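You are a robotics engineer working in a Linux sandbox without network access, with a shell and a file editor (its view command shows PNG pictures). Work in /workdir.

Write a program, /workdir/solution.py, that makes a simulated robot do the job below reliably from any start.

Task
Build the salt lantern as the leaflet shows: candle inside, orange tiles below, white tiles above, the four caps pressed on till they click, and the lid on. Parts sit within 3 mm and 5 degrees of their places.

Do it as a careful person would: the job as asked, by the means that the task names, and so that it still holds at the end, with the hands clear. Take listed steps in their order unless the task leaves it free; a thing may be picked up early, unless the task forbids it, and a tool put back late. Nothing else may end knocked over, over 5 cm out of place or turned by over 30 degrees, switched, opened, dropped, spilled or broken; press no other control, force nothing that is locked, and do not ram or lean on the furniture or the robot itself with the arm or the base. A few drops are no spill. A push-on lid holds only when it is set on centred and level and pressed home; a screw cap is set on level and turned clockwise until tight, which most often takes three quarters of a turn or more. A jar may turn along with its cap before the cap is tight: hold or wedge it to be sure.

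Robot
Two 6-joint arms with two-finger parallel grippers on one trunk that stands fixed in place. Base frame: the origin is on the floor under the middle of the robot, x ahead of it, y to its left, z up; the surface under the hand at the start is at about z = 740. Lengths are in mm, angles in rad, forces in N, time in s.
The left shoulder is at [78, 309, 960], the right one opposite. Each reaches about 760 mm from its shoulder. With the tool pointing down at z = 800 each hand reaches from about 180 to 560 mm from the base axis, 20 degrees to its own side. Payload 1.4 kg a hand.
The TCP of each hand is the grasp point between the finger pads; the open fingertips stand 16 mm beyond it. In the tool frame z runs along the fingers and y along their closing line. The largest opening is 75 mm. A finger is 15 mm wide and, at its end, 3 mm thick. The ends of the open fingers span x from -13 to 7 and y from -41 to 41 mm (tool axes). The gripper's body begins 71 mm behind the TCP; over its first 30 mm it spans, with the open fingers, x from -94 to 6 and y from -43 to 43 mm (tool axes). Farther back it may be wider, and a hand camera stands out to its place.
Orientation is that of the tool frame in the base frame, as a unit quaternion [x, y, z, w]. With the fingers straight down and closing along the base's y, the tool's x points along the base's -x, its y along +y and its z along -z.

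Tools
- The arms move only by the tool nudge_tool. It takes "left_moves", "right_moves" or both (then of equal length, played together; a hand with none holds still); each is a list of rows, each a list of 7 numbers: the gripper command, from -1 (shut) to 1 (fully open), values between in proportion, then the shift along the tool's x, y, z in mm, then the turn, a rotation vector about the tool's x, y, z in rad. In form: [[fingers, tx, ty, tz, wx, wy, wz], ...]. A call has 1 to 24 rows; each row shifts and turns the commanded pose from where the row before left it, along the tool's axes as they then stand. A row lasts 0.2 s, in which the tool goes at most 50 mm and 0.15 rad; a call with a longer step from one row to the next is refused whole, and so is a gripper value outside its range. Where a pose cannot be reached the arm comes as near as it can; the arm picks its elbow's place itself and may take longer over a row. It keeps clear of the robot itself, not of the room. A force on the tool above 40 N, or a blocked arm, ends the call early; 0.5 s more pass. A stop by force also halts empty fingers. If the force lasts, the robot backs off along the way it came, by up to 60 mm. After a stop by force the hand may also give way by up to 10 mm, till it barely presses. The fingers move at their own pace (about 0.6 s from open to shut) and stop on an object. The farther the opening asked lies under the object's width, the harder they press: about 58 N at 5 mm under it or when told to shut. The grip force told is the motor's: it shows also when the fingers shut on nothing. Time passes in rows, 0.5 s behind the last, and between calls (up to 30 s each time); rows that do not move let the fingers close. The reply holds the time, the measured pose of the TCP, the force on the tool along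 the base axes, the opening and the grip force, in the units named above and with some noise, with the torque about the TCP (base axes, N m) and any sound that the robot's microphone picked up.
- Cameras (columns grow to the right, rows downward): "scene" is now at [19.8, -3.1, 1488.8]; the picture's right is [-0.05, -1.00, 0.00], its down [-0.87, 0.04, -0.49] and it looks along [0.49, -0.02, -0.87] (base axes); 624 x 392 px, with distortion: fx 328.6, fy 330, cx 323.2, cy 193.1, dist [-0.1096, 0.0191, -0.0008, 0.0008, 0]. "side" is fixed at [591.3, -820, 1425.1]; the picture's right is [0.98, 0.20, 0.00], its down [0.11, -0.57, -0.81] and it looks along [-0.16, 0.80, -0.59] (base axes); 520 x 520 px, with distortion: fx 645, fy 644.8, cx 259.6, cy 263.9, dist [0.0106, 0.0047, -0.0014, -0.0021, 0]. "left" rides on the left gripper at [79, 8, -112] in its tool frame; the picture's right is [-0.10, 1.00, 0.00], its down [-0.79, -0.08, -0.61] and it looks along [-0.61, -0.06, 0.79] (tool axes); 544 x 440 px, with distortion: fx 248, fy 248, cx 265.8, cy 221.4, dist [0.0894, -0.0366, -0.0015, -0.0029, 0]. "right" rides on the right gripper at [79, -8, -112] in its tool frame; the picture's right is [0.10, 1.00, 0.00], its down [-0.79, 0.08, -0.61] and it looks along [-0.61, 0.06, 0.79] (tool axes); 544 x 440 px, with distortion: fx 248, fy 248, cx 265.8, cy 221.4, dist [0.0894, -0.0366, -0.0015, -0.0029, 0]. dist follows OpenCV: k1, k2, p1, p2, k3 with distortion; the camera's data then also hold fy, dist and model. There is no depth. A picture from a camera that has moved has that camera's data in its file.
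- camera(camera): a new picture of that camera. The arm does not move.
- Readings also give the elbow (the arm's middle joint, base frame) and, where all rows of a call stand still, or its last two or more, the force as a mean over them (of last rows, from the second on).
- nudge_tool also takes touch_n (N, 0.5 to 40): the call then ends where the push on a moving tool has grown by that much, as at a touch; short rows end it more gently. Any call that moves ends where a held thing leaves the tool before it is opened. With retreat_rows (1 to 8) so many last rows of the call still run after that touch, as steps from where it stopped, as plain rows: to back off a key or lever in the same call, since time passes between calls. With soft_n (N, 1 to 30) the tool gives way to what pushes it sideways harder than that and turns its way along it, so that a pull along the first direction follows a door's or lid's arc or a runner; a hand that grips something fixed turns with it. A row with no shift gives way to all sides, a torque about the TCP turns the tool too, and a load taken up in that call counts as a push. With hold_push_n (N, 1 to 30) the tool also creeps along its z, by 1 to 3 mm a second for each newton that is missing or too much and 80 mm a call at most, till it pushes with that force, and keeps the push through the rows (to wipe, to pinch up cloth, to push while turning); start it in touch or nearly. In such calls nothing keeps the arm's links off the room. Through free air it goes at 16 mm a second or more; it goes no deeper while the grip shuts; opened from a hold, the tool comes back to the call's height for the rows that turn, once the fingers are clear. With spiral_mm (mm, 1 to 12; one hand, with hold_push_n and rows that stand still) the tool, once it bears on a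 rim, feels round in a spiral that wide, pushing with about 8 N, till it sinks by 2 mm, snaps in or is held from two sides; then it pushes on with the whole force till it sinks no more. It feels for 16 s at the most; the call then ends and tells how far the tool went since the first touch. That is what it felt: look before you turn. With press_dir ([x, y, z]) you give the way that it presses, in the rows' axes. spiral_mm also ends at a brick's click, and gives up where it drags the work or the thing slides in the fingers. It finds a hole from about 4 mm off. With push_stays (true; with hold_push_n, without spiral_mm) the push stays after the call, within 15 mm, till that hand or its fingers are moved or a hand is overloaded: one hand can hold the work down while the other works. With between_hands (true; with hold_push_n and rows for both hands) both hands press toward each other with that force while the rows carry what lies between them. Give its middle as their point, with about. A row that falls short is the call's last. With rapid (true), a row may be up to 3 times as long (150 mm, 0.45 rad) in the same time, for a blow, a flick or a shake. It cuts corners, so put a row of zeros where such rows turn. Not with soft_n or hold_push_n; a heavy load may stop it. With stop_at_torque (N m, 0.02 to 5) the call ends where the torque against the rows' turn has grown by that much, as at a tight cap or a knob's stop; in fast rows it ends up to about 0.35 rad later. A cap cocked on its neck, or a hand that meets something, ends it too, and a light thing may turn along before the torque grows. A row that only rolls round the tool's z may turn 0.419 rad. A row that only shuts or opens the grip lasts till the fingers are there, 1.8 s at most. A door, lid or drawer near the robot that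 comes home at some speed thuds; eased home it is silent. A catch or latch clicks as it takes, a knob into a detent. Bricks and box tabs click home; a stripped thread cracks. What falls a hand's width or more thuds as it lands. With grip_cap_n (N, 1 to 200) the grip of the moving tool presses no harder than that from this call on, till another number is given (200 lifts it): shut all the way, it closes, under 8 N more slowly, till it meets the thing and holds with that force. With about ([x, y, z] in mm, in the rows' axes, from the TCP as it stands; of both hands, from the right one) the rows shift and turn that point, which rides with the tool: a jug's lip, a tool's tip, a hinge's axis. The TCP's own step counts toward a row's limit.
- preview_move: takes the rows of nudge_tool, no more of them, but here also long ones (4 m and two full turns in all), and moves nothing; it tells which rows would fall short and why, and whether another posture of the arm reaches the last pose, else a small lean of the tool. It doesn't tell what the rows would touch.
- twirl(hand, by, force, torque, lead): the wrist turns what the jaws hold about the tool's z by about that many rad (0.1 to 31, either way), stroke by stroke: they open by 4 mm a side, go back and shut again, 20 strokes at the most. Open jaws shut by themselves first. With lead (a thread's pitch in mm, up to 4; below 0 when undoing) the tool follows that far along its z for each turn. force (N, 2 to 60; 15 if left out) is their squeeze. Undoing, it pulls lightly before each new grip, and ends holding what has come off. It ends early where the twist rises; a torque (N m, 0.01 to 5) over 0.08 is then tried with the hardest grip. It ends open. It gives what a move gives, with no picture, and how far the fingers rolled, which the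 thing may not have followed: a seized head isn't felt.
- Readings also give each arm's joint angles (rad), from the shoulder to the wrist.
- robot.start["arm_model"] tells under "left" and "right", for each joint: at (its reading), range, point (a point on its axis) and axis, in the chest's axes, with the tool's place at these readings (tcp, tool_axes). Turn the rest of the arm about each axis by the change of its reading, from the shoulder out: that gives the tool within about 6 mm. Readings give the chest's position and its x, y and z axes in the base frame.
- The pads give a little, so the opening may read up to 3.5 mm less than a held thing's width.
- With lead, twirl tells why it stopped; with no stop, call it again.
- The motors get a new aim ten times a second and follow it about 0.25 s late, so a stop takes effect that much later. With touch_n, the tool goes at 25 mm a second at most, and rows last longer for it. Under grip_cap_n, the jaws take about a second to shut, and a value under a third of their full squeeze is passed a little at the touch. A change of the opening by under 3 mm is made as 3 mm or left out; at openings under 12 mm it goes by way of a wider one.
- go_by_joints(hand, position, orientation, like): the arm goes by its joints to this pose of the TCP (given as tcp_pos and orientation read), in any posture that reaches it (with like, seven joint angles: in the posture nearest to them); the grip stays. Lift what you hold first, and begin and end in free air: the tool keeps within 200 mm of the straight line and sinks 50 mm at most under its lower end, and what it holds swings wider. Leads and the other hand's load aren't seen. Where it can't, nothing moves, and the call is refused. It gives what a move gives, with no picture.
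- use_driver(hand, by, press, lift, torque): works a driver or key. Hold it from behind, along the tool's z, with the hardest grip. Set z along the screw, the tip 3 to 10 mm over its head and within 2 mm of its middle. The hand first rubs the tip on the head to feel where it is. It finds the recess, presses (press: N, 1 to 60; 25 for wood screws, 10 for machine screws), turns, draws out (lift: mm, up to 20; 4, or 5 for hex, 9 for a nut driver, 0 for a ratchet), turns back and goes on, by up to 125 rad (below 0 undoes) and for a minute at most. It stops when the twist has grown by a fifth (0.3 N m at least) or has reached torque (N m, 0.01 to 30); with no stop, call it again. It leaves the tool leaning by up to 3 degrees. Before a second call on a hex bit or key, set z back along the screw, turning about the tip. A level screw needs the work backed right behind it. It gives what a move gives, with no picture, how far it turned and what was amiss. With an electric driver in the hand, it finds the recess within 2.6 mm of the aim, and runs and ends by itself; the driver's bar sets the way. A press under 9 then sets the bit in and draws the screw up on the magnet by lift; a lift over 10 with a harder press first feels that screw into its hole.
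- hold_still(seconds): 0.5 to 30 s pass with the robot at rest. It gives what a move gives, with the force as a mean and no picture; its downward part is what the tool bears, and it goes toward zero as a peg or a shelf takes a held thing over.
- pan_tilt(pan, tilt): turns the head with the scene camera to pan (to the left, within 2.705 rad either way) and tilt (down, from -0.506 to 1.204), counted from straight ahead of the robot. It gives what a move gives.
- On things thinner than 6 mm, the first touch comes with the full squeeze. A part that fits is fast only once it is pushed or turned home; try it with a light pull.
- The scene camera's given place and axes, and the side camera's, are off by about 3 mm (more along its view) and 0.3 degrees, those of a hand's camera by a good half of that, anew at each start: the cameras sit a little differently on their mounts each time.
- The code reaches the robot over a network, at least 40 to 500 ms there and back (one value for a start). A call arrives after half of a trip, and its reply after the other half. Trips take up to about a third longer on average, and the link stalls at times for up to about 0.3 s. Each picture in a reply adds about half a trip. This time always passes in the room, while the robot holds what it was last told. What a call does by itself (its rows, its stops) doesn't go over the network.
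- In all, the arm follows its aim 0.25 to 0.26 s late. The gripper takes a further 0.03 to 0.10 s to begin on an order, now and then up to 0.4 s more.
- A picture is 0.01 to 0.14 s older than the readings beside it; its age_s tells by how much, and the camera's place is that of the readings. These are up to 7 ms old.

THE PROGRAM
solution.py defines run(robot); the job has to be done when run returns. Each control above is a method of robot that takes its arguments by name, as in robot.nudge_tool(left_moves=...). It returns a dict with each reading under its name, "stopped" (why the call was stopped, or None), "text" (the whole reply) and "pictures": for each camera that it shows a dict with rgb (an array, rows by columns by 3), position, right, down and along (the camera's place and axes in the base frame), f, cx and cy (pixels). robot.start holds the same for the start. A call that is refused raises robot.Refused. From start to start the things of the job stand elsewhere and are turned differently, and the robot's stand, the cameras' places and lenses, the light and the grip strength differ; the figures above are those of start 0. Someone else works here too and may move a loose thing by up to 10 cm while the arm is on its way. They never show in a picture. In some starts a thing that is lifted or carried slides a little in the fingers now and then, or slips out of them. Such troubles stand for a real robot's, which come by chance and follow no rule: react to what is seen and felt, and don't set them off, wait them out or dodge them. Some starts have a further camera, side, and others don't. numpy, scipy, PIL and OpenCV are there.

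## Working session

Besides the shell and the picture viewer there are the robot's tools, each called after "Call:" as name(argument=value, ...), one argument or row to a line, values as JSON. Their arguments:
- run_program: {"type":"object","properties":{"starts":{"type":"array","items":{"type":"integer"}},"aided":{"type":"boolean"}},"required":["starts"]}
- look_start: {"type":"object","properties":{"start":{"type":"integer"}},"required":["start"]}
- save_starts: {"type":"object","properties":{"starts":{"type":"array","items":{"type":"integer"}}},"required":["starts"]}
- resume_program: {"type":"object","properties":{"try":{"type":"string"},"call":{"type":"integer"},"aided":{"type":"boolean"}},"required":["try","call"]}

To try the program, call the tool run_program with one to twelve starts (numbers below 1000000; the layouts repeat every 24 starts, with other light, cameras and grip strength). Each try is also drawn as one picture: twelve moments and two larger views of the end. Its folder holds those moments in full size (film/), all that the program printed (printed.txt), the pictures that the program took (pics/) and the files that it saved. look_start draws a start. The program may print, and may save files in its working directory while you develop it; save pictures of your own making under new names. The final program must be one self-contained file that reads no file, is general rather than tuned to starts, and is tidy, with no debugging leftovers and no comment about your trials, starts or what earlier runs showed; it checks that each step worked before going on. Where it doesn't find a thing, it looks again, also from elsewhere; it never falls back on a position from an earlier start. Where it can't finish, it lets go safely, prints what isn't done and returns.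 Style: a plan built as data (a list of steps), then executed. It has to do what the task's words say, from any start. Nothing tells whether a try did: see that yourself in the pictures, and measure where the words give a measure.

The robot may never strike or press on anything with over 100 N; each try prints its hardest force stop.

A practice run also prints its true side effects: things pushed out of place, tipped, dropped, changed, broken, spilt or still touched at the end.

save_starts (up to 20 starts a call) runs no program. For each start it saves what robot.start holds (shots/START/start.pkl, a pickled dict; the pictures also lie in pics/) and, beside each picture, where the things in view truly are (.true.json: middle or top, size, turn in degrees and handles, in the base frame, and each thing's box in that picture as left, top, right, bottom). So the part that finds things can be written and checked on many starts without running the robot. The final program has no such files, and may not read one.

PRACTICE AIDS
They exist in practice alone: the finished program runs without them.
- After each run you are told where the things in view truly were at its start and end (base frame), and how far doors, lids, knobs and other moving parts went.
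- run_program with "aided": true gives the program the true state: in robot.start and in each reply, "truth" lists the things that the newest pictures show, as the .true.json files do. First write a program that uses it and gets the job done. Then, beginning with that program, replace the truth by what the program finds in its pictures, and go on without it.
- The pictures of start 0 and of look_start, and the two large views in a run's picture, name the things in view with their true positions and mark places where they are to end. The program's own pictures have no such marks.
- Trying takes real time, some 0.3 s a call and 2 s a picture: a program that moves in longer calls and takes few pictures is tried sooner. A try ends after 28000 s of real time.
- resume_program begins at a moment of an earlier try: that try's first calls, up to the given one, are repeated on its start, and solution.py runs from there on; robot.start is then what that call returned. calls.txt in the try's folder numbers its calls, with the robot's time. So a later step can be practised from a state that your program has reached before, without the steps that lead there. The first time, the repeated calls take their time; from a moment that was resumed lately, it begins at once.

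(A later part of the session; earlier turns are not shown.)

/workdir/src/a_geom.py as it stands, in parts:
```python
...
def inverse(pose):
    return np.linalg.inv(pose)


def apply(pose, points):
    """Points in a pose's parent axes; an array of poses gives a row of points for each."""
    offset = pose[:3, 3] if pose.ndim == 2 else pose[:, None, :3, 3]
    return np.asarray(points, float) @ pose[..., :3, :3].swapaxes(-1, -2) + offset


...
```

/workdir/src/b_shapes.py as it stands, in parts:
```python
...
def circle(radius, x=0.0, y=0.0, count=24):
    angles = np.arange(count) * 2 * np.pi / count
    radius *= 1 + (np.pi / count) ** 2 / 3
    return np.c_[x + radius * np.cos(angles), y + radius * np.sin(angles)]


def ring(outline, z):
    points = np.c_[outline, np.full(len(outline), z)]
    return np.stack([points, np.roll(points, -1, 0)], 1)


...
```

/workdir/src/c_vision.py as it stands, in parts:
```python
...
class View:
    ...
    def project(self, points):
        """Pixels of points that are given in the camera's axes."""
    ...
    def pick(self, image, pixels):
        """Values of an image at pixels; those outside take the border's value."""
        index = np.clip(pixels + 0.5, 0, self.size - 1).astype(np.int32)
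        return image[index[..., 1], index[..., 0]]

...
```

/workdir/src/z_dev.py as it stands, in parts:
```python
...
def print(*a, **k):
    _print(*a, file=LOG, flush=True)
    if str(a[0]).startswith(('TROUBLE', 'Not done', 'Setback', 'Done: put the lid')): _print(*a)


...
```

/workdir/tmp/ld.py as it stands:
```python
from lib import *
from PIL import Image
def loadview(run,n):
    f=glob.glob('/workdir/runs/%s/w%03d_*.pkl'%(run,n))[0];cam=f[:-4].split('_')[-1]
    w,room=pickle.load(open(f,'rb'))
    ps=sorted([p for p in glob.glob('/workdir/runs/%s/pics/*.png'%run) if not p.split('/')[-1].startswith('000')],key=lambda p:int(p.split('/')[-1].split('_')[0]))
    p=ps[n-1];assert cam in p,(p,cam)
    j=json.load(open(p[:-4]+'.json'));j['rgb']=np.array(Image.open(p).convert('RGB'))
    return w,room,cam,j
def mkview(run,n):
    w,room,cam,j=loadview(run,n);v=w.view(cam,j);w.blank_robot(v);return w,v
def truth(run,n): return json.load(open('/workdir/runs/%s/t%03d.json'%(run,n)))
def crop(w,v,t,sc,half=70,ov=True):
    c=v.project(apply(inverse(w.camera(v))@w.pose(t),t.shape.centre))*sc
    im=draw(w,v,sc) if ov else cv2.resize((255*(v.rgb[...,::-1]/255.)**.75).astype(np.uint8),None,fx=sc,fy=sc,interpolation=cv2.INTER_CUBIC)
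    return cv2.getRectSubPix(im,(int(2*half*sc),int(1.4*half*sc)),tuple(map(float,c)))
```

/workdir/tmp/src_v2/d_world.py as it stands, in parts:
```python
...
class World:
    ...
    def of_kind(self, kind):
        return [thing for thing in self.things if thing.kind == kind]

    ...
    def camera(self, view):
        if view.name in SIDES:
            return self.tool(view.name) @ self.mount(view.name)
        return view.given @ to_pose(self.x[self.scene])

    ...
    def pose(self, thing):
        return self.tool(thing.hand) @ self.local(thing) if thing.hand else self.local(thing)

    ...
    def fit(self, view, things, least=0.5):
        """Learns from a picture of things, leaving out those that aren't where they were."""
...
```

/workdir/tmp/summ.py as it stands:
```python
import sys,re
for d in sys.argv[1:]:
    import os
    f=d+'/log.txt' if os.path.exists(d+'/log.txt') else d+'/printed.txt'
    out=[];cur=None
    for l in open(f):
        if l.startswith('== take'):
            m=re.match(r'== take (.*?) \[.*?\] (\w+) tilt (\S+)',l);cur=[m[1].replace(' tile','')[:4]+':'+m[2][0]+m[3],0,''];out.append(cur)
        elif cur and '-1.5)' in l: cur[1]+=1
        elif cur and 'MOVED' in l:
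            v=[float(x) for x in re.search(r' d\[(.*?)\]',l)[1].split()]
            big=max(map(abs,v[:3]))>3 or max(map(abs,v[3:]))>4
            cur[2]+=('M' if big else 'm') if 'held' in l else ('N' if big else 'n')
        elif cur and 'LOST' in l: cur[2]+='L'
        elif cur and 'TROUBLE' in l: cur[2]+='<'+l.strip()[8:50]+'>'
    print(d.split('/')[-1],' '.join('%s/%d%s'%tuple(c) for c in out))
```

Call:
run_program(
  starts=[2,11],
  aided=true,
)

```text
start 2: the program ran to its end; ended at 1028 s after 577 calls; force stops 0; side effects: none; picture: runs/016_start2/film.png
truly, at the start (base frame, mm): battery candle middle [433.0, 367.0, 771.0], turned -57.0 degrees; grooved post middle [602.0, 165.0, 822.0], turned -24.0 degrees; grooved post middle [573.0, 101.0, 822.0], turned -24.0 degrees; grooved post middle [637.0, 72.0, 822.0], turned 156.0 degrees; grooved post middle [666.0, 136.0, 822.0], turned 156.0 degrees; orange salt tile middle [446.0, -250.0, 777.0], turned -8.0 degrees; orange salt tile middle [559.0, -307.0, 777.0], turned -8.0 degrees; orange salt tile middle [435.0, -329.0, 777.0], turned -8.0 degrees; orange salt tile middle [548.0, -386.0, 777.0], turned -8.0 degrees; white salt tile middle [565.0, -267.0, 777.0], turned -8.0 degrees; white salt tile middle [440.0, -289.0, 777.0], turned -8.0 degrees; white salt tile middle [553.0, -346.0, 777.0], turned -8.0 degrees; white salt tile middle [429.0, -369.0, 777.0], turned -8.0 degrees; walnut top frame middle [324.0, -17.0, 759.0], turned -112.0 degrees; brass lantern lid middle [448.0, 214.0, 755.0], turned -53.0 degrees; brass cap middle [461.0, -480.0, 748.0], turned -25.0 degrees
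truly, at the end (base frame, mm): battery candle middle [530.0, -97.0, 791.0], turned -28.0 degrees; grooved post middle [483.0, -50.0, 824.0], turned -90.0 degrees; grooved post middle [483.0, -144.0, 824.0], turned 0.0 degrees; grooved post middle [577.0, -145.0, 824.0], turned 90.0 degrees; grooved post middle [577.0, -50.0, 824.0], turned 180.0 degrees; orange salt tile middle [577.0, -97.0, 793.0], turned 90.0 degrees; orange salt tile middle [530.0, -144.0, 793.0], turned 0.0 degrees; orange salt tile middle [483.0, -97.0, 793.0], turned 90.0 degrees; orange salt tile middle [530.0, -50.0, 793.0], turned 0.0 degrees; white salt tile middle [483.0, -97.0, 845.0], turned 90.0 degrees; white salt tile middle [577.0, -98.0, 845.0], turned 89.0 degrees; white salt tile middle [530.0, -145.0, 845.0], turned 0.0 degrees; white salt tile middle [529.0, -50.0, 845.0], turned 0.0 degrees; walnut top frame middle [531.0, -97.0, 878.0], turned -180.0 degrees; brass lantern lid middle [531.0, -96.0, 891.0], turned -89.0 degrees; brass cap middle [481.0, -48.0, 892.0], turned 81.0 degrees
Done: put the lid on.

start 11: the program ran to its end; ended at 1246 s after 657 calls; force stops 0; side effects: none; picture: runs/016_start11/film.png
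truly, at the start (base frame, mm): battery candle middle [542.0, 237.0, 771.0], turned -70.0 degrees; grooved post middle [503.0, 92.0, 822.0], turned -2.0 degrees; grooved post middle [500.0, 22.0, 822.0], turned -2.0 degrees; grooved post middle [570.0, 19.0, 822.0], turned 178.0 degrees; grooved post middle [572.0, 89.0, 822.0], turned 178.0 degrees; orange salt tile middle [346.0, -323.0, 777.0], turned 3.0 degrees; orange salt tile middle [468.0, -357.0, 777.0], turned 3.0 degrees; orange salt tile middle [350.0, -403.0, 777.0], turned 3.0 degrees; orange salt tile middle [472.0, -436.0, 777.0], turned 3.0 degrees; white salt tile middle [465.0, -317.0, 777.0], turned 3.0 degrees; white salt tile middle [348.0, -363.0, 777.0], turned 3.0 degrees; white salt tile middle [470.0, -397.0, 777.0], turned 3.0 degrees; white salt tile middle [352.0, -443.0, 777.0], turned 3.0 degrees; walnut top frame middle [267.0, -44.0, 759.0], turned -100.0 degrees; brass lantern lid middle [329.0, 126.0, 755.0], turned 131.0 degrees; brass cap middle [240.0, -159.0, 748.0], turned -68.0 degrees
truly, at the end (base frame, mm): battery candle middle [430.0, -147.0, 792.0], turned -57.0 degrees; grooved post middle [383.0, -194.0, 824.0], turned 0.0 degrees; grooved post middle [477.0, -194.0, 824.0], turned 90.0 degrees; grooved post middle [383.0, -100.0, 824.0], turned -90.0 degrees; grooved post middle [477.0, -100.0, 824.0], turned 180.0 degrees; orange salt tile middle [383.0, -147.0, 793.0], turned 90.0 degrees; orange salt tile middle [477.0, -147.0, 793.0], turned 90.0 degrees; orange salt tile middle [430.0, -100.0, 793.0], turned 0.0 degrees; orange salt tile middle [430.0, -194.0, 793.0], turned 0.0 degrees; white salt tile middle [477.0, -147.0, 845.0], turned 90.0 degrees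; white salt tile middle [384.0, -147.0, 845.0], turned 90.0 degrees; white salt tile middle [430.0, -100.0, 845.0], turned 0.0 degrees; white salt tile middle [430.0, -194.0, 845.0], turned 0.0 degrees; walnut top frame middle [429.0, -146.0, 878.0], turned 0.0 degrees; brass lantern lid middle [429.0, -146.0, 891.0], turned 90.0 degrees; brass cap middle [479.0, -98.0, 892.0], turned -101.0 degrees
Done: put the lid on.
```

```bash
cd /workdir && python3 tmp/summ.py runs/016_*; grep -n "== take\|LOOK\|EXAM\|suspects\|Setb\|!!" runs/016_start2/log.txt | cut -c1-220; grep -n "LOOK\|EXAM\|suspects\|Setb\|!!" runs/016_start11/log.txt | cut -c1-220; awk '/== take candle/,/== take post/' runs/016_start11/log.txt | cut -c1-200
```

```text
016_start11 cand:l30/0 post:r30/1 post:l40/2nnn post:r40/1 post:l40/1 oran:r25/7N oran:r25/1nn oran:r25/4 oran:r25/1 whit:r30/7 whit:r30/2 whit:r30/4nn whit:r30/2 fram:l40/1 cap:r30/1 cap:r30/1 cap:r40/1 cap:r-10/1L lid:r30/0nn
016_start2 cand:l35/0mm post:l35/1 post:r65/1nm post:l50/1nn post:l50/1 oran:r25/1 oran:r60/1L oran:r25/1 oran:r25/1 whit:r30/1M whit:r60/3 whit:r30/1 whit:r30/1 fram:r30/1 cap:r30/1 cap:r35/1 cap:r30/1 cap:r30/1NN lid:r40/0
8:== take candle [436.0 366.4 771.0] left tilt 35 head -75 w38 cost 0.3 pinch [0.0 0.0 30.0] -> [531.3 -98.6 790.0] tilt 35 head -45 move 1 t=44
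46:== take post [601.5 165.4 821.9] left tilt 35 head -24 w21 cost 0.1 pinch [0.0 0.0 80.0] -> [482.5 -50.1 824.1] tilt 35 head -90 move 2 t=102
72:== take post [636.7 73.0 821.9] right tilt 65 head 66 w21 cost 3.2 pinch [0.0 0.0 92.0] -> [576.4 -144.1 824.0] tilt 65 head 0 move 3 t=141
103:== take post [571.1 98.2 822.0] left tilt 50 head -24 w21 cost 1.2 pinch [0.0 0.0 80.0] -> [479.6 -146.8 824.1] tilt 50 head -0 move 4 t=195
133:== take post [663.5 133.5 822.0] left tilt 50 head -25 w21 cost 1.1 pinch [0.0 0.0 104.0] -> [573.8 -53.1 824.0] tilt 50 head -0 move 5 t=244
163:== take orange tile [429.8 -331.4 777.1] right tilt 25 head -9 w7 cost 3.4 pinch [0.0 0.0 45.0] -> [479.6 -99.3 793.1] tilt 25 head 90 move 6 t=286
195:== take orange tile [439.0 -254.1 777.2] right tilt 60 head -9 w7 cost 16.6 pinch [-10.0 0.0 45.0] -> [571.4 -102.5 793.0] tilt 60 head 90 move 7 t=344
225:   LOOK CLOSER orange tile call 212
229:   EXAMINE orange tile [571.6 -102.4 793.1] v62..64 seats 1 -> [571.7 -102.6 793.2] lean 0 yaw -90 SEATED TRUE orange [5.3 5.6 0.8] tilt 0 yaw 90.0
231:== take orange tile [539.2 -391.4 776.9] right tilt 25 head -9 w7 cost 3.5 pinch [0.0 0.0 45.0] -> [524.8 -55.0 793.1] tilt 25 head -1 move 8 t=423
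263:== take orange tile [550.7 -312.8 777.1] right tilt 25 head -9 w7 cost 3.1 pinch [-10.0 0.0 45.0] -> [522.7 -149.9 793.1] tilt 25 head -1 move 9 t=474
296:== take white tile [419.2 -373.7 777.3] right tilt 30 head -9 w7 cost 0.0 pinch [0.0 0.0 45.0] -> [523.5 -55.6 845.2] tilt 30 head -1 move 10 t=520
327:== take white tile [431.2 -295.0 777.2] right tilt 60 head -9 w7 cost 6.1 pinch [-10.0 0.0 38.0] -> [570.1 -103.8 845.2] tilt 60 head 90 move 11 t=564
370:== take white tile [544.0 -352.9 777.1] right tilt 30 head -9 w7 cost 0.0 pinch [0.0 -0.0 45.0] -> [523.2 -150.6 845.0] tilt 30 head -1 move 12 t=629
402:== take white tile [556.5 -273.7 777.1] right tilt 30 head -9 w7 cost 0.0 pinch [0.0 0.0 45.0] -> [476.3 -102.7 845.0] tilt 30 head 90 move 13 t=675
434:== take frame [318.2 -21.3 759.5] right tilt 30 head 67 w33 cost 2.5 pinch [0.0 -46.5 6.8] -> [522.8 -103.6 877.6] tilt 30 head -1 move 14 t=720
467:== take cap [449.9 -485.7 748.5] right tilt 30 head -15 w18 cost 5.0 pinch [0.0 0.0 4.5] -> [473.1 -55.5 891.7] tilt 30 head 89 move 15 t=765
497:   !! None ['heard: snap']
505:== take cap [654.0 -247.6 748.3] right tilt 35 head 0 w18 cost 5.0 pinch [0.0 0.0 4.7] -> [572.3 -55.1 891.9] tilt 35 head -1 move 16 t=823
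533:   !! None ['heard: snap']
541:== take cap [319.5 -212.1 748.6] right tilt 30 head -30 w18 cost 4.9 pinch [-0.0 0.0 4.5] -> [571.0 -153.0 891.6] tilt 30 head -1 move 17 t=875
565:   !! None ['heard: snap']
573:== take cap [582.4 -488.6 748.3] right tilt 30 head -30 w18 cost 5.0 pinch [0.0 -0.0 4.5] -> [472.7 -152.4 891.6] tilt 30 head -1 move 18 t=922
602:   !! None ['heard: snap']
611:== take lid [444.1 208.7 754.5] right tilt 40 head 52 w20 cost 0.4 pinch [0.0 0.0 24.0] -> [522.5 -104.0 892.2] tilt 40 head 14 move 19 t=973
592:   !! None ['heard: snap']
627:   !! None ['heard: snap']
664:   !! None ['heard: snap']
701:   !! None ['heard: snap']
== take candle [546.5 236.1 771.0] left tilt 30 head -75 w38 cost 0.0 pinch [0.0 -0.0 30.0] -> [433.2 -147.9 790.1] tilt 30 head -60 move 1 t=44
    v8 left ok [-0.2   2.27 -0.57] 
      candle steady fit 0.89/82 (8.0:0.8 s1.8) d[-0.4 0.1 0.0 -0.0 -0.0 1.4] TRUE [-4.0 0.9 -0.0] tilt 0/0.0
    c23 creep err [-0.6 -0.5 1.5]  F [-0.7 -0.3 -0.2] 
    v9 left ok [-0.22 -0.08 -0.25] 
      candle steady fit 0.79/84 (6.3:2.1 s1.1) d[-0.0 0.1 -0.0 -0.0 0.0 0.2] TRUE [-4.1 0.8 -0.0] tilt 0/0.0
    c25 creep err [-1.4 -0.4 -0.9]  F [0.9 0.5 0.5] 
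    c26 creep err [0.3 0.3 0.5]  F [0.0 0.1 -0.3] 
    v10 left ok [ 0.03 -0.39 -0.11] 
      candle steady fit 0.82/86 (6.5:1.9 s0.8) d[0.0 0.0 0.0 -0.0 0.0 0.1] TRUE [-4.1 0.8 -0.0] tilt 0/0.0
    c28 grip 0 -> 37.0, tool moved [0.4 0.2 0.3]
    v11 left ok [-0.03  0.03  0.44] 
      candle(held) steady fit 0.85/55 (6.1:1.1 s2.4) d[-0.4 -0.4 0.4 -1.0 0.6 1.3] TRUE [-4.6 0.4 -0.8] tilt 0/1.1
    c30 creep err [-1.4 -0.2 -2.3] miss [110.4 384.4 -5.8 -0.6 1.1 -12.0] F [1.9 -0.7 -1.0] 
    v12 left ok [-0.11 -0.38 -0.16] 
      candle(held) steady fit 0.92/55 (6.6:0.6 s2.9) d[0.7 -0.6 -0.1 -0.3 -1.0 -0.4] TRUE [-4.5 0.1 -1.2] tilt 1/1.0
    v13 left ok [ 0.99  1.4  -2.2 ] 
      candle(held) steady fit 0.86/55 (6.2:1.0 s1.1) d[0.1 -0.0 -0.0 -0.0 -0.1 0.0] TRUE [-3.9 1.2 -0.8] tilt 2/0.1
    c36 creep err [-0.4 0.6 -1.5] miss [-0.5 0.6 10.5 -0.0 0.1 0.0] F [0.2 -1.9 -0.9] 
    v14 left ok [-0.52 -0.49 -0.34] 
      candle(held) steady fit 0.93/55 (6.6:0.6 s0.8) d[0.1 0.0 -0.0 -0.0 -0.1 -0.0] TRUE [-3.3 0.8 -0.2] tilt 2/0.1
    c38 creep err [-2.0 -0.1 -2.4] miss [-2.0 -0.0 9.6 0.2 0.0 -0.1] F [1.9 -1.8 0.3] 
    c39 creep err [0.4 0.6 0.3] miss [0.2 0.5 12.3 -0.1 0.2 -0.1] F [-3.9 4.1 -0.3] 
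    c40 creep err [-0.1 2.3 3.3] miss [-0.3 2.7 6.7 0.6 0.2 -0.0] F [-0.4 -1.1 5.4] (0, 0, -5)
    c41 creep err [0.2 -0.8 3.2] miss [0.4 -0.9 15.2 -0.1 -0.2 0.1] F [4.2 -3.6 -0.1] 
    v15 left ok [ 0.84  1.4  -1.09] 
      candle(held) steady fit 0.91/55 (6.5:0.7 s0.9) d[0.0 0.0 -0.0 0.0 -0.0 -0.1] TRUE [-3.3 1.4 -0.2] tilt 2/0.1
    c43 creep err [0.8 -0.4 3.3] miss [0.7 -0.6 15.4 -0.3 0.1 -0.2] F [1.1 -0.2 -0.2] 
    c44 creep err [-0.9 0.2 -1.3] miss [-0.9 0.3 10.7 0.1 0.0 0.2] F [1.6 -1.0 -1.4] 
    c45 creep err [-0.2 1.1 -3.0] miss [-0.5 1.3 9.0 0.2 0.3 0.0] F [-1.4 0.9 -0.8] 
    c46 creep err [-0.1 2.1 3.0] miss [-0.1 2.6 6.5 0.7 0.0 0.1] F [0.2 -0.2 8.0] (0, 0, -5)
    c47 creep err [1.6 0.2 -0.9] miss [1.0 1.4 11.1 0.1 -0.1 0.2] F [0.9 -0.6 -0.4] 
    v16 left ok [-0.32 -0.58  0.61] 
      candle(held) steady fit 0.90/55 (6.4:0.8 s0.5) d[0.0 0.0 -0.0 0.0 -0.0 -0.0] TRUE [-3.8 1.1 -0.8] tilt 2/0.1
    c49 creep err [0.3 -0.1 1.0] miss [-0.3 1.0 13.0 -0.0 -0.1 -0.1] F [-0.8 1.5 -0.7] 
    c50 creep err [1.2 2.6 3.6] miss [0.7 4.1 7.0 0.5 -0.2 0.3] F [-0.1 -0.5 5.5] (0, 0, -5)
    c51 creep err [0.9 0.4 -0.5] miss [1.4 -0.7 11.5 0.1 0.1 0.1] F [-0.5 0.0 0.2] 
    v17 left ok [0.04 0.19 0.01] 
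      candle(held) steady fit 0.94/55 (6.7:0.5 s0.5) d[0.0 0.0 -0.0 0.0 -0.0 0.0] TRUE [-3.8 1.5 -0.6] tilt 2/0.2
    c53 creep err [0.6 1.0 -1.6] miss [1.2 -0.1 10.3 0.1 -0.0 0.2] F [1.2 -0.6 -0.7] 
    c54 creep err [0.3 1.5 -2.8] miss [0.8 0.5 9.2 0.3 0.1 -0.0] F [-4.4 5.3 -1.4] 
    c55 creep err [1.2 -1.4 4.1] miss [1.9 -2.8 16.2 -0.4 -0.1 -0.0] F [-1.4 0.5 -0.4] 
    c56 creep err [0.1 3.4 3.7] miss [0.7 2.7 7.1 0.6 -0.0 0.2] F [1.0 -3.0 4.5] (0, 0, -5)
    c57 creep err [0.4 -0.7 2.9] miss [0.4 -0.9 18.9 -0.4 -0.0 0.1] F [-0.9 1.9 -0.2] 
    v18 left ok [ 0.41  0.46 -0.53] 
      candle(held) steady fit 0.84/57 (6.2:1.2 s3.4) d[-0.8 1.8 0.9 3.3 1.7 0.1] TRUE [-3.8 1.5 -0.8] tilt 2/4.1
    c60 creep err [-0.7 0.1 -1.0] miss [-0.9 0.1 11.0 0.0 0.2 -0.1] F [0.4 -1.0 -0.6] 
    v19 left ok [ 0.03  0.63 -0.27] 
      candle(held) steady fit 0.92/57 (6.9:0.6 s0.5) d[-0.1 0.1 0.1 -0.0 0.0 0.0] TRUE [-3.4 1.1 -0.9] tilt 2/0.3
    c62 creep err [-0.4 -0.8 1.4] miss [-0.4 -0.9 13.4 -0.2 0.1 0.0] F [1.6 -0.6 -0.4] 
    c63 creep err [-0.1 -0.5 -0.3] miss [-0.0 -0.5 11.7 0.0 -0.0 0.3] F [0.4 -1.5 0.1] 
    c64 creep err [0.3 1.9 -2.2] miss [0.5 2.1 1.3 0.3 -0.2 0.1] F [3.5 -3.7 2.4] (0, 0, -5)
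    c65 creep err [0.0 0.3 4.0] miss [0.1 0.3 2.0 0.1 -0.1 0.0] F [0.1 -0.4 2.0] 
    c66 creep err [-0.3 0.1 7.7] miss [-0.2 0.1 1.7 -0.1 -0.1 0.1] F [-0.4 0.8 2.9] 
    c67 creep err [-0.5 1.3 1.4] miss [-0.5 1.4 0.4 0.3 0.0 -0.1] F [-2.0 0.3 5.9] (0, 0, -6)
    c68 creep err [-1.0 2.1 -0.1] miss [-1.2 2.3 -1.1 0.3 0.3 0.0] F [-1.6 0.7 9.2] (0, 0, -11)
    c69 creep err [-1.8 3.0 -1.3] miss [-2.1 3.5 -2.4 0.9 0.4 0.1] F [-0.9 0.8 13.2] (0, 0, -15)
    c70 creep err [-2.5 4.5 -2.4] miss [-2.8 5.1 -3.5 0.9 0.4 0.1] F [-0.6 -0.1 17.2] (0, 0, -19)
    c71 creep err [-3.8 6.1 -5.2] miss [-4.5 7.1 -6.4 1.5 1.0 0.1] F [-0.3 -1.3 20.6] (0, 0, -23)
    c72 creep err [0.1 0.4 2.5] miss [0.2 0.5 2.5 0.2 -0.0 0.2] F [-1.1 0.8 -0.9] 
    c73 grip 64 -> 64.0, tool moved [0.5 -0.7 0.0]
    c74 creep err [-1.9 0.0 -3.0]  F [4.5 -3.5 -0.4] 
    v20 left ok [-0.79 -0.62 -0.41] 
      candle steady fit 0.81/68 (5.2:1.5 s3.3) d[0.0 0.1 1.3 -0.5 -0.4 0.2] TRUE [-2.9 0.6 0.7] tilt 1/0.6
Done: set the candle into the base.
## state at call 76 post
== take post [503.6 21.5 822.1] right tilt 30 head -2 w21 cost 0.0 pinch [0.0 0.0 80.0] -> [480.0 -195.1 824.0] tilt 30 head 90 move 2 t=151
```

View /workdir/runs/016_start2/film.png

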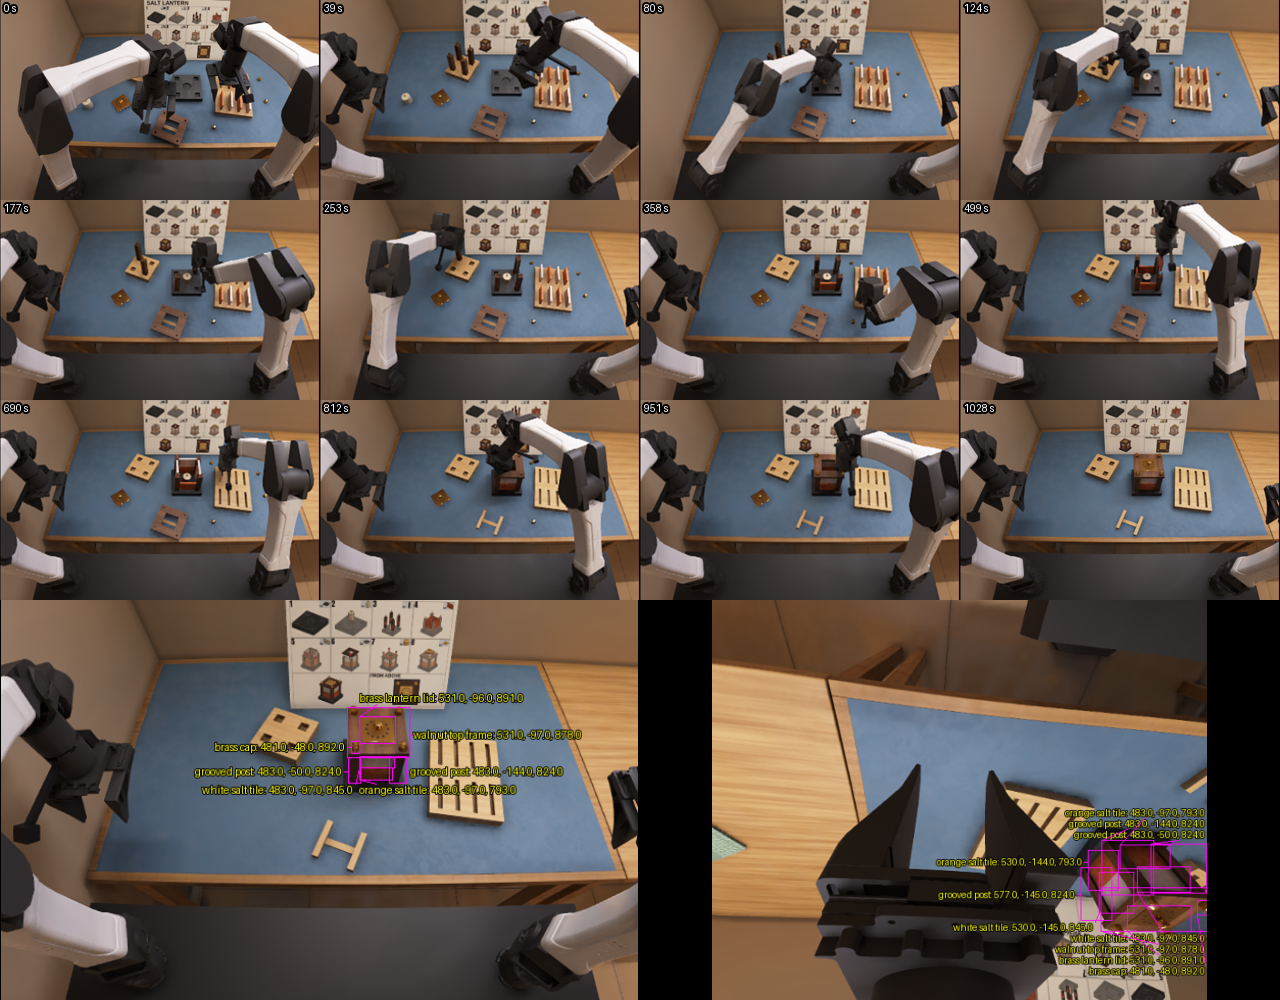

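```bash
cd /workdir && awk '/== take candle/,/== take post/' runs/016_start2/log.txt | tail -22 | cut -c1-200; for r in runs/01[0-6]_start*; do f=$(ls $r/t0[3-4]*.json 2>/dev/null| head -1); [ -n "$f" ] && python3 -c "
import json,sys,glob
for f in sorted(glob.glob('$r/t*.json'))[::-1]:
    t=[t for t in json.load(open(f)) if 'candle' in t['name']]
    if t: print('$r',t[0]['centre'],t[0]['foot_top_z'],t[0]['tilt']);break
"; done; ls start0/pics shots | head -50; cat start0/pics/000_scene.true.json 2>/dev/null | head -c 600
```

```text
    c35 creep err [-0.4 1.1 -0.8] miss [-0.4 1.0 11.3 -0.1 0.1 0.1] F [0.8 -0.8 -0.4] 
    v14 left ok [ 0.11  0.12 -0.95] rac0.44
      candle(held) steady fit 0.80/57 (5.9:1.4 s1.1) d[0.0 0.0 -0.0 0.1 0.1 0.0] TRUE [0.6 -0.9 -1.3] tilt 1/0.2
    c37 creep err [-1.3 1.6 -3.4] miss [-1.4 1.8 8.6 0.3 0.2 -0.0] F [-1.8 2.5 0.9] 
    c38 creep err [0.2 1.3 0.9] miss [0.0 1.2 12.9 -0.1 0.2 0.1] F [0.7 -0.2 -0.5] 
    c39 creep err [0.8 0.8 0.7] miss [0.9 0.9 12.7 0.2 0.0 0.2] F [2.8 -3.9 -0.8] 
    c40 creep err [-2.0 0.3 -2.8] miss [-2.3 0.5 0.6 0.3 0.6 0.0] F [1.0 0.1 6.4] (0, 0, -5)
    c41 creep err [-1.0 0.1 4.1] miss [-1.2 0.3 2.0 0.3 0.3 0.1] F [-1.6 1.5 1.0] 
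    c42 creep err [-1.1 0.5 7.8] miss [-1.1 0.4 1.8 -0.0 0.1 0.0] F [-1.6 0.0 2.5] 
    c43 creep err [-2.2 0.8 1.3] miss [-2.3 0.9 0.3 0.3 0.2 0.1] F [-0.8 0.3 5.1] (0, 0, -6)
    c44 creep err [-2.8 1.1 -0.5] miss [-3.2 1.3 -1.5 0.4 0.7 -0.1] F [0.5 -0.8 12.0] (0, 0, -11)
    c45 creep err [-3.0 3.2 -2.7] miss [-3.6 3.6 -3.8 0.7 1.0 0.1] F [-1.5 2.0 16.3] (0, 0, -15)
    c46 creep err [-5.4 2.6 -3.8] miss [-6.3 3.3 -5.0 1.1 1.4 -0.1] F [-0.9 0.9 17.9] (0, 0, -19)
    c47 creep err [-6.8 4.3 -7.3] miss [-7.9 5.1 -8.5 1.3 1.8 0.1] F [0.2 -0.8 22.0] (0, 0, -23)
    c48 creep err [-0.9 0.0 2.5] miss [-1.0 0.3 2.4 0.4 0.2 0.1] F [-1.9 1.4 -0.1] 
    c49 grip 64 -> 63.9, tool moved [1.7 -1.6 2.3]
    c50 creep err [0.3 -0.0 -3.1]  F [-5.7 4.4 -0.5] 
    v15 left ok [-0.6   0.14 -0.3 ] rac0.49
      candle steady fit 0.77/69 (5.0:1.2 s2.8) d[-0.1 0.0 1.1 -0.2 -0.5 0.2] TRUE [0.9 -0.1 -0.1] tilt 1/0.5
Done: set the candle into the base.
## state at call 52 post
== take post [601.5 165.4 821.9] left tilt 35 head -24 w21 cost 0.1 pinch [0.0 0.0 80.0] -> [482.5 -50.1 824.1] tilt 35 head -90 move 2 t=102
runs/015_start11 [430.0, -146.0, 792.0] [760.0, 824.0] 2
runs/015_start2 [530.0, -97.0, 791.0] [759.0, 822.0] 1
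runs/015_start3 [431.0, -47.0, 792.0] [761.0, 824.0] 1
runs/015_start5 [436.0, -47.0, 801.0] [769.0, 832.0] 2
runs/015_start6 [480.0, -147.0, 793.0] [762.0, 825.0] 1
runs/015_start7 [480.0, -47.0, 792.0] [761.0, 824.0] 1
runs/015_start8 [430.0, -97.0, 793.0] [761.0, 824.0] 1
runs/015_start9 [479.0, 3.0, 793.0] [761.0, 825.0] 3
runs/016_start11 [430.0, -147.0, 792.0] [760.0, 823.0] 1
runs/016_start2 [530.0, -97.0, 791.0] [760.0, 822.0] 1
shots:
0
1
10
11
12
13
14
15
16
17
18
19
2
20
21
22
23
3
4
5
6
7
8
9

start0/pics:
000_left.json
000_left.png
000_right.json
000_right.png
000_scene.json
000_scene.png
000_side.json
000_side.png
```

```bash
cd /workdir && cat > tmp/t15.py <<'E'
from ld import *
ims=[]
for run in ('016_start11','016_start2'):
  for n in (2,3,4,5,6,7,12,13):
    w,v=mkview(run,n);b=w.of_kind('base')[0]
    w.fit(v,[t for t in w.things if not t.hand])
    C=inverse(w.camera(v))@w.pose(b);c=apply(C,(0,0,27));d=np.linalg.norm(c)
    if d>330 or not v.pick(v.clear,v.project(c)): continue
    sc=6*d/250
    im=cv2.resize((255*(v.rgb[...,::-1]/255.)**.45).astype(np.uint8),None,fx=sc,fy=sc,interpolation=cv2.INTER_CUBIC)
    for z,col in((27,(0,255,0)),(19,(0,0,255)),(15,(255,255,0))):
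        for p in v.project(apply(C,ring(circle(20,count=40),z)[:,0])):
            cv2.circle(im,tuple(np.round((p+.5)*sc-.5).astype(int)),1,col,-1)
    ims.append(cv2.getRectSubPix(im,(330,330),tuple(map(float,v.project(c)*sc))));print(run,n,d)
ims=ims[:8]+[ims[0]*0]*(8-len(ims))
cv2.imwrite('tmp/o.png',np.vstack([np.hstack(ims[:4]),np.hstack(ims[4:])]))
E
python3 tmp/t15.py
```

```text
016_start11 6 325.8488065861382
016_start11 7 306.0045824496712
016_start11 13 182.23659342476506
016_start2 13 174.3374000050573
```

View /workdir/tmp/o.png

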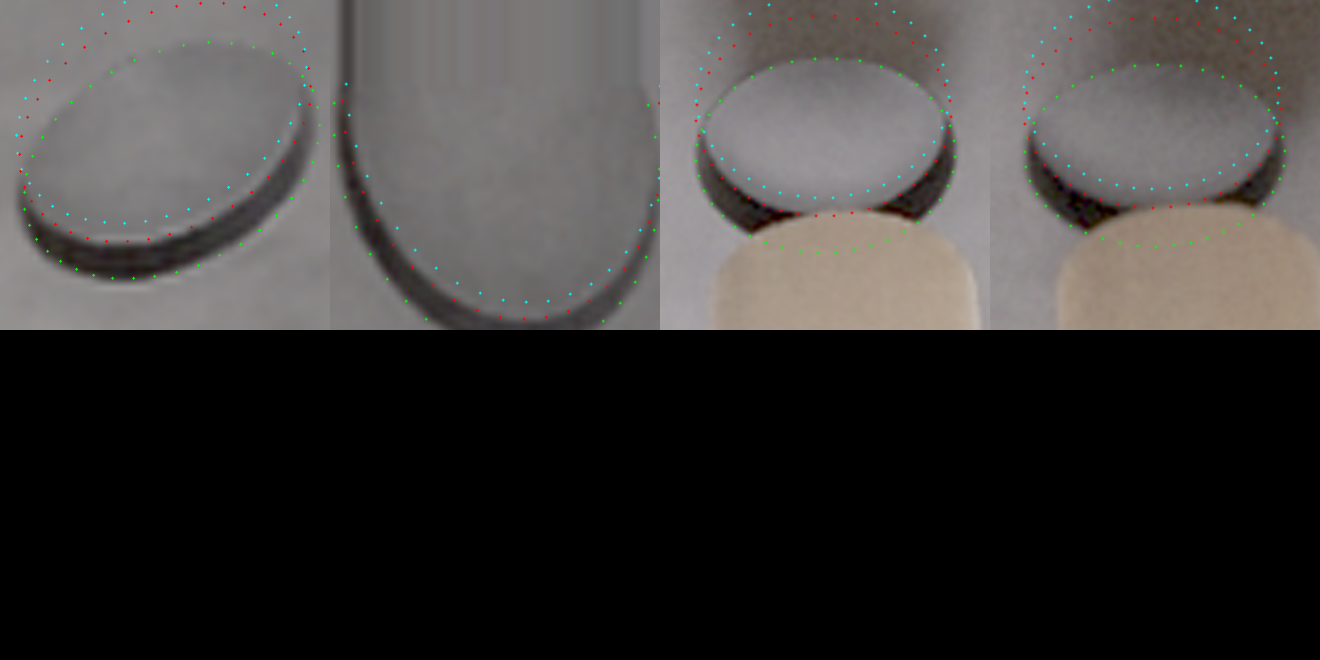

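```bash
cd /workdir && awk '/move 6 t=/,/move 7 t=/' runs/016_start11/log.txt | grep -v "^    v" | cut -c1-150; awk '/move 10 t=/,/move 11 t=/' runs/016_start11/log.txt | grep -v "^    v" | cut -c1-150
```

```text
== take orange tile [341.4 -407.8 777.1] right tilt 25 head 2 w7 cost 3.0 pinch [10.0 0.0 45.0] -> [426.7 -106.5 793.1] tilt 25 head -1 move 6 t=384
      orange tile MOVED fit 0.83/88 (3.9:1.0 s1.2) d[1.3 -4.0 0.0 0.1 0.0 0.2] TRUE [8.6 9.5 -0.1] tilt 0/0.1 was 0.5:5.2
    c202 creep err [0.3 0.1 0.6]  F [1.9 -0.4 -0.1] 
      orange tile steady fit 0.78/96 (3.4:1.4 s1.8) d[-0.2 0.1 -0.0 0.1 -0.0 -0.1] TRUE [9.2 9.6 -0.1] tilt 0/0.1
    c204 creep err [0.6 1.1 0.4]  F [0.0 0.4 1.1] 
    c205 creep err [-0.5 0.0 0.0]  F [-0.1 -0.2 -0.3] 
      orange tile steady fit 0.81/93 (3.5:1.2 s1.3) d[-0.1 0.0 0.0 0.0 0.0 -0.0] TRUE [9.4 9.6 -0.1] tilt 0/0.1
    c207 grip 0 -> 7.0, tool moved [-0.1 -0.2 0.2]
      orange tile(held) steady fit 0.93/39 (3.1:0.2 s1.6) d[-0.1 -0.1 -0.0 -0.4 -0.1 -0.4] TRUE [9.7 9.6 1.2] tilt 0/0.5
    c209 creep err [-0.1 0.3 -0.6] miss [-78.8 -306.9 -1.6 -0.7 0.2 2.6] F [1.2 0.5 -0.6] 
      orange tile(held) steady fit 0.90/91 (4.2:0.8 s2.5) d[-1.3 -0.2 0.0 -0.2 0.8 0.2] TRUE [10.4 9.6 -1.6] tilt 1/1.6
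      orange tile(held) steady fit 0.92/91 (4.7:0.4 s1.2) d[-0.2 0.0 0.1 0.0 0.1 0.1] TRUE [1.6 7.0 3.5] tilt 1/0.3
    c214 creep err [-0.6 -0.9 -0.4] miss [-0.7 -1.0 108.6 -0.2 0.0 -0.0] F [-0.2 -0.6 -0.8] 
      orange tile(held) steady fit 0.89/85 (4.4:0.6 s0.4) d[-0.1 -0.0 0.1 -0.0 -0.0 0.0] TRUE [2.2 7.6 3.6] tilt 1/0.2
    c216 creep err [-0.5 -0.9 -1.8] miss [-0.7 -0.9 107.2 -0.1 0.1 -0.1] F [-1.8 -1.0 -1.0] 
    c217 creep err [0.1 -0.2 0.7] miss [-0.1 -0.1 109.7 -0.0 0.1 0.1] F [0.6 -0.1 -0.7] 
    c218 creep err [-2.5 0.3 1.0] miss [-2.9 0.1 101.5 -0.3 0.4 0.2] F [1.9 1.0 0.9] (0, 0, -1.5)
    c219 creep err [-0.1 0.0 1.0] miss [-0.0 0.3 110.0 0.1 -0.1 -0.1] F [1.4 1.3 -0.8] 
      orange tile(held) steady fit 0.93/86 (4.5:0.3 s0.5) d[-0.0 0.0 0.1 -0.0 -0.0 0.0] TRUE [2.0 7.6 3.9] tilt 1/0.1
    c221 creep err [-0.9 -0.0 1.0] miss [-1.1 -0.0 101.5 -0.1 0.1 -0.1] F [0.2 -0.2 2.5] (0, 0, -1.5)
    c222 creep err [-0.1 0.5 0.4] miss [-1.7 0.7 109.4 0.1 0.2 0.2] F [-0.5 -0.5 0.0] 
      orange tile(held) steady fit 0.94/85 (4.5:0.2 s0.5) d[-0.1 0.0 0.1 -0.0 -0.0 0.0] TRUE [2.3 6.9 3.5] tilt 1/0.3
    c224 creep err [-1.6 -0.7 1.1] miss [-3.2 -0.8 101.7 -0.2 0.3 0.1] F [-0.1 0.4 0.9] (0, 0, -1.5)
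    c225 creep err [0.5 -0.5 0.3] miss [1.8 -0.3 109.3 -0.0 -0.0 0.0] F [-0.8 -0.1 -0.1] 
      orange tile(held) steady fit 0.89/87 (4.3:0.5 s0.5) d[-0.0 0.0 0.1 0.0 -0.0 0.0] TRUE [2.2 7.1 3.6] tilt 1/0.1
    c227 creep err [-1.3 -0.4 0.9] miss [-0.2 -0.3 101.4 -0.0 0.2 0.2] F [0.3 -0.4 2.0] (0, 0, -1.5)
    c228 creep err [5.0 1.7 14.7] miss [6.7 2.4 102.6 0.5 -1.9 0.3] F [-2.7 -2.3 2.8] 
    c229 creep err [-0.7 0.5 1.5] miss [-0.5 0.6 114.4 0.0 -0.3 0.4] F [-2.3 -2.2 -1.5] 
      orange tile(held) steady fit 0.96/91 (4.6:0.2 s1.1) d[-0.6 0.1 0.8 0.1 -0.0 0.1] TRUE [2.6 7.3 2.8] tilt 1/0.2
    c232 creep err [0.3 -0.3 0.1] miss [0.3 -0.2 109.1 0.0 -0.0 0.0] F [0.2 0.0 -0.6] 
      orange tile(held) steady fit 0.93/88 (4.4:0.3 s0.7) d[-0.1 -0.0 0.4 0.0 -0.2 0.0] TRUE [2.6 7.8 2.6] tilt 1/0.2
    c234 creep err [-0.1 -0.4 -0.4] miss [-0.3 -0.2 108.6 0.0 0.2 -0.0] F [1.4 0.7 -0.7] 
    c235 creep err [-1.6 -1.3 1.5] miss [-1.9 -1.5 102.1 -0.3 0.3 0.0] F [-0.1 -1.7 2.0] (0, 0, -1.5)
    c236 creep err [0.3 -0.9 -0.3] miss [-2.2 -0.9 108.7 -0.2 -0.1 -0.1] F [-0.5 0.9 -0.4] 
      orange tile(held) steady fit 0.91/84 (4.1:0.4 s0.6) d[-0.1 -0.0 0.3 0.0 -0.1 0.0] TRUE [2.6 7.4 1.9] tilt 0/0.2
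    c238 creep err [-0.2 -0.3 2.0] miss [-2.9 -0.2 102.5 -0.0 0.1 0.3] F [0.9 -0.1 1.8] (0, 0, -1.5)
    c239 creep err [0.4 0.1 -1.0] miss [3.0 0.2 108.0 -0.1 -0.2 0.1] F [1.2 1.8 -0.4] 
      orange tile(held) steady fit 0.95/88 (4.4:0.2 s0.4) d[-0.1 -0.0 0.2 -0.0 -0.1 0.0] TRUE [3.2 7.5 1.7] tilt 0/0.2
    c241 creep err [-3.1 -1.3 -4.8] miss [-1.5 -1.7 95.8 -0.5 1.0 -0.0] F [-0.3 -0.4 -0.4] (0, 0, -1.5)
    c242 creep err [-0.5 -0.1 0.3] miss [-0.4 -0.2 21.3 -0.1 -0.1 0.2] F [1.2 -0.2 -1.5] 
    c243 grip 22 -> 21.8, tool moved [0.8 0.1 -0.2]
    c244 creep err [-0.6 -0.2 -0.6]  F [0.5 -0.3 0.7] 
      orange tile steady fit 1.00/29 (2.8:0.0 s1.1) d[-0.7 -0.1 -0.0 0.1 0.0 0.0] TRUE [4.8 7.9 -0.2] tilt 0/0.2
## state at call 246 orange tile
== take orange tile [336.2 -329.2 777.1] right tilt 25 head 2 w7 cost 2.9 pinch [0.0 0.0 45.0] -> [376.9 -153.8 793.1] tilt 25 head 89 move 7 t=483
== take white tile [333.9 -369.7 777.3] right tilt 30 head 2 w7 cost 0.0 pinch [0.0 0.0 45.0] -> [374.7 -154.8 845.2] tilt 30 head 88 move 10 t=633
      white tile steady fit 0.75/94 (4.5:1.2 s1.6) d[-0.0 -0.1 -0.0 0.0 -0.0 0.0] TRUE [14.7 7.0 -0.3] tilt 0/0.2
    c330 creep err [-0.7 -0.4 -0.7]  F [0.9 0.3 0.8] 
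      white tile steady fit 0.98/85 (4.5:0.2 s0.6) d[-0.0 -0.0 0.0 0.0 0.0 0.0] TRUE [14.8 7.0 -0.3] tilt 0/0.2
    c332 creep err [-0.1 0.7 -1.4]  F [0.6 0.1 0.0] 
    c333 creep err [0.2 -0.1 -0.5]  F [0.9 0.4 0.9] 
      white tile steady fit 0.92/80 (4.1:0.5 s0.3) d[0.0 -0.0 -0.0 0.0 0.0 -0.0] TRUE [14.9 7.0 -0.3] tilt 0/0.2
    c335 grip 0 -> 7.0, tool moved [-0.6 0.2 -0.1]
      white tile(held) steady fit 0.95/36 (2.3:0.2 s1.1) d[0.2 -0.2 -0.1 -0.2 -0.3 0.1] TRUE [14.8 6.8 0.9] tilt 0/0.4
    c337 creep err [0.6 0.1 -0.4] miss [-215.7 34.3 -53.4 0.0 -0.3 -86.9] F [1.5 -0.4 0.0] 
      white tile(held) steady fit 0.96/79 (3.7:0.1 s1.9) d[0.6 -0.4 0.0 -0.5 -0.4 -0.1] TRUE [14.6 7.2 0.3] tilt 0/0.4
      white tile(held) steady fit 0.95/80 (3.7:0.1 s1.0) d[0.1 0.1 -0.1 0.1 0.1 0.0] TRUE [8.6 6.8 0.5] tilt 1/0.2
    c343 creep err [-1.1 0.1 -1.0] miss [0.2 1.1 56.0 -0.1 -0.0 0.1] F [0.8 0.7 -1.0] 
      white tile(held) steady fit 0.94/71 (3.2:0.1 s0.5) d[0.0 0.0 -0.0 0.0 0.0 0.0] TRUE [8.9 7.3 0.9] tilt 1/0.1
    c345 creep err [-1.5 -0.5 -0.9] miss [-0.6 1.5 56.1 -0.1 0.1 0.2] F [0.8 0.6 -1.1] 
    c346 creep err [-0.3 -0.2 -0.3] miss [-0.1 0.2 56.7 -0.2 -0.0 0.2] F [0.0 0.6 -0.3] 
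    c347 creep err [-0.2 -0.4 3.2] miss [-0.4 -0.3 51.7 -0.5 -0.0 -0.3] F [-0.1 0.6 4.2] (0, 0, -1.5)
    c348 creep err [-0.4 -0.3 -0.7] miss [-0.3 0.5 56.3 0.1 0.0 0.1] F [0.3 -0.2 -1.4] 
      white tile(held) steady fit 0.89/72 (3.0:0.4 s0.5) d[0.0 0.0 -0.0 0.0 0.0 0.0] TRUE [8.6 7.2 0.4] tilt 1/0.3
    c350 creep err [-0.0 -0.8 3.5] miss [-0.6 -0.4 52.1 -0.4 -0.1 -0.3] F [1.5 0.6 2.8] (0, 0, -1.5)
    c351 creep err [-0.3 0.5 0.1] miss [-0.6 0.2 57.1 -0.2 -0.2 0.1] F [-0.6 -0.8 -0.8] 
      white tile(held) steady fit 0.91/72 (3.1:0.3 s0.6) d[0.0 0.0 -0.0 0.0 0.0 0.0] TRUE [9.0 6.9 0.7] tilt 1/0.1
    c353 creep err [-0.1 0.4 3.3] miss [-0.7 -0.1 51.9 -0.3 -0.2 -0.0] F [-1.0 -0.1 2.6] (0, 0, -1.5)
    c354 creep err [0.0 0.1 -1.0] miss [1.4 -0.2 56.0 -0.3 0.1 -0.1] F [0.0 -0.4 -0.8] 
      white tile(held) steady fit 0.92/72 (3.3:0.2 s0.6) d[0.0 0.0 -0.0 0.0 0.0 0.0] TRUE [8.5 7.3 0.9] tilt 1/0.1
    c356 creep err [0.1 -0.7 -1.0] miss [0.6 0.0 56.0 0.1 0.1 -0.3] F [1.4 0.4 -0.5] 
    c357 creep err [-0.2 0.8 0.1] miss [2.3 0.3 57.1 -0.1 -0.1 0.4] F [0.7 0.0 -0.7] 
    c358 creep err [-1.4 1.7 3.9] miss [3.6 1.5 52.4 -0.0 -0.6 0.1] F [-0.9 -1.0 2.1] (0, 0, -1.5)
    c359 creep err [-0.4 0.8 0.2] miss [1.2 0.4 61.2 -0.1 -0.3 0.4] F [-1.4 -0.3 -0.3] 
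      white tile(held) steady fit 0.94/79 (3.5:0.1 s1.1) d[0.1 0.2 -0.2 0.1 0.1 -0.0] TRUE [8.9 7.0 0.7] tilt 1/0.6
    c362 creep err [-0.7 0.1 -0.6] miss [0.2 0.7 56.4 -0.1 -0.0 0.2] F [0.3 -1.1 -0.3] 
      white tile(held) steady fit 0.91/73 (3.1:0.3 s0.5) d[0.1 0.0 -0.0 0.0 -0.0 -0.0] TRUE [9.0 7.3 1.1] tilt 1/0.1
    c364 creep err [-0.9 0.1 -0.7] miss [0.0 1.0 56.3 0.0 0.1 0.3] F [1.0 0.3 -0.9] 
    c365 creep err [-1.4 -0.3 -1.0] miss [-0.3 1.6 56.0 0.2 -0.0 -0.1] F [2.2 1.4 -0.2] 
    c366 creep err [-0.4 0.4 -1.4] miss [0.2 0.6 55.5 0.1 0.2 -0.2] F [-1.6 -0.3 -0.8] 
    c367 creep err [-0.0 0.4 3.1] miss [0.3 -0.0 51.6 -0.1 0.2 -0.2] F [-0.4 -0.2 1.7] (0, 0, -1.5)
    c368 creep err [0.5 0.6 -0.9] miss [-1.8 -0.5 56.1 -0.2 -0.0 0.1] F [1.2 0.7 -0.6] 
      white tile(held) steady fit 0.90/70 (3.0:0.4 s0.4) d[-0.0 0.0 0.0 0.0 -0.0 0.0] TRUE [9.2 6.7 0.8] tilt 1/0.1
    c370 creep err [0.2 0.3 0.5] miss [-2.2 -0.4 57.5 -0.3 0.0 0.1] F [-0.1 0.0 0.2] 
    c371 creep err [1.0 1.3 3.1] miss [-1.0 -1.2 51.6 -0.3 -0.1 0.0] F [0.9 0.1 3.6] (0, 0, -1.5)
    c372 creep err [1.0 1.4 1.2] miss [4.2 -1.4 58.3 -0.5 -0.2 0.3] F [0.2 -0.1 -1.1] 
      white tile(held) steady fit 0.91/76 (3.3:0.2 s0.5) d[0.1 0.0 -0.0 0.0 -0.0 -0.0] TRUE [8.6 6.4 0.7] tilt 1/0.4
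    c374 creep err [0.6 0.5 0.2] miss [3.1 -0.6 57.2 -0.1 -0.1 0.1] F [1.1 0.3 -1.0] 
    c375 creep err [-0.2 -0.3 -3.5] miss [1.7 0.6 45.0 0.4 0.6 0.2] F [-0.9 -0.4 -0.3] (0, 0, -1.5)
    c376 creep err [0.7 1.2 0.6] miss [1.3 -0.4 36.6 0.3 -0.1 -0.1] F [0.2 1.2 -0.2] 
    c377 creep err [0.6 1.4 2.0] miss [1.5 -0.7 0.0 -0.2 -0.1 -0.0] F [-0.5 -0.1 -0.4] 
    c378 grip 22 -> 21.8, tool moved [0.1 -0.1 0.0]
    c379 creep err [1.4 0.2 -1.0]  F [-0.3 0.1 -0.2] 
      white tile steady fit 0.94/66 (3.6:0.1 s1.7) d[0.1 -1.0 0.0 -0.0 -0.0 -0.2] TRUE [9.2 7.2 -0.3] tilt 0/0.1
## state at call 381 white tile
== take white tile [453.9 -406.9 777.2] right tilt 30 head 2 w7 cost 0.0 pinch [0.0 0.0 45.0] -> [422.3 -109.6 845.3] tilt 30 head -1 move 11 t=736
```

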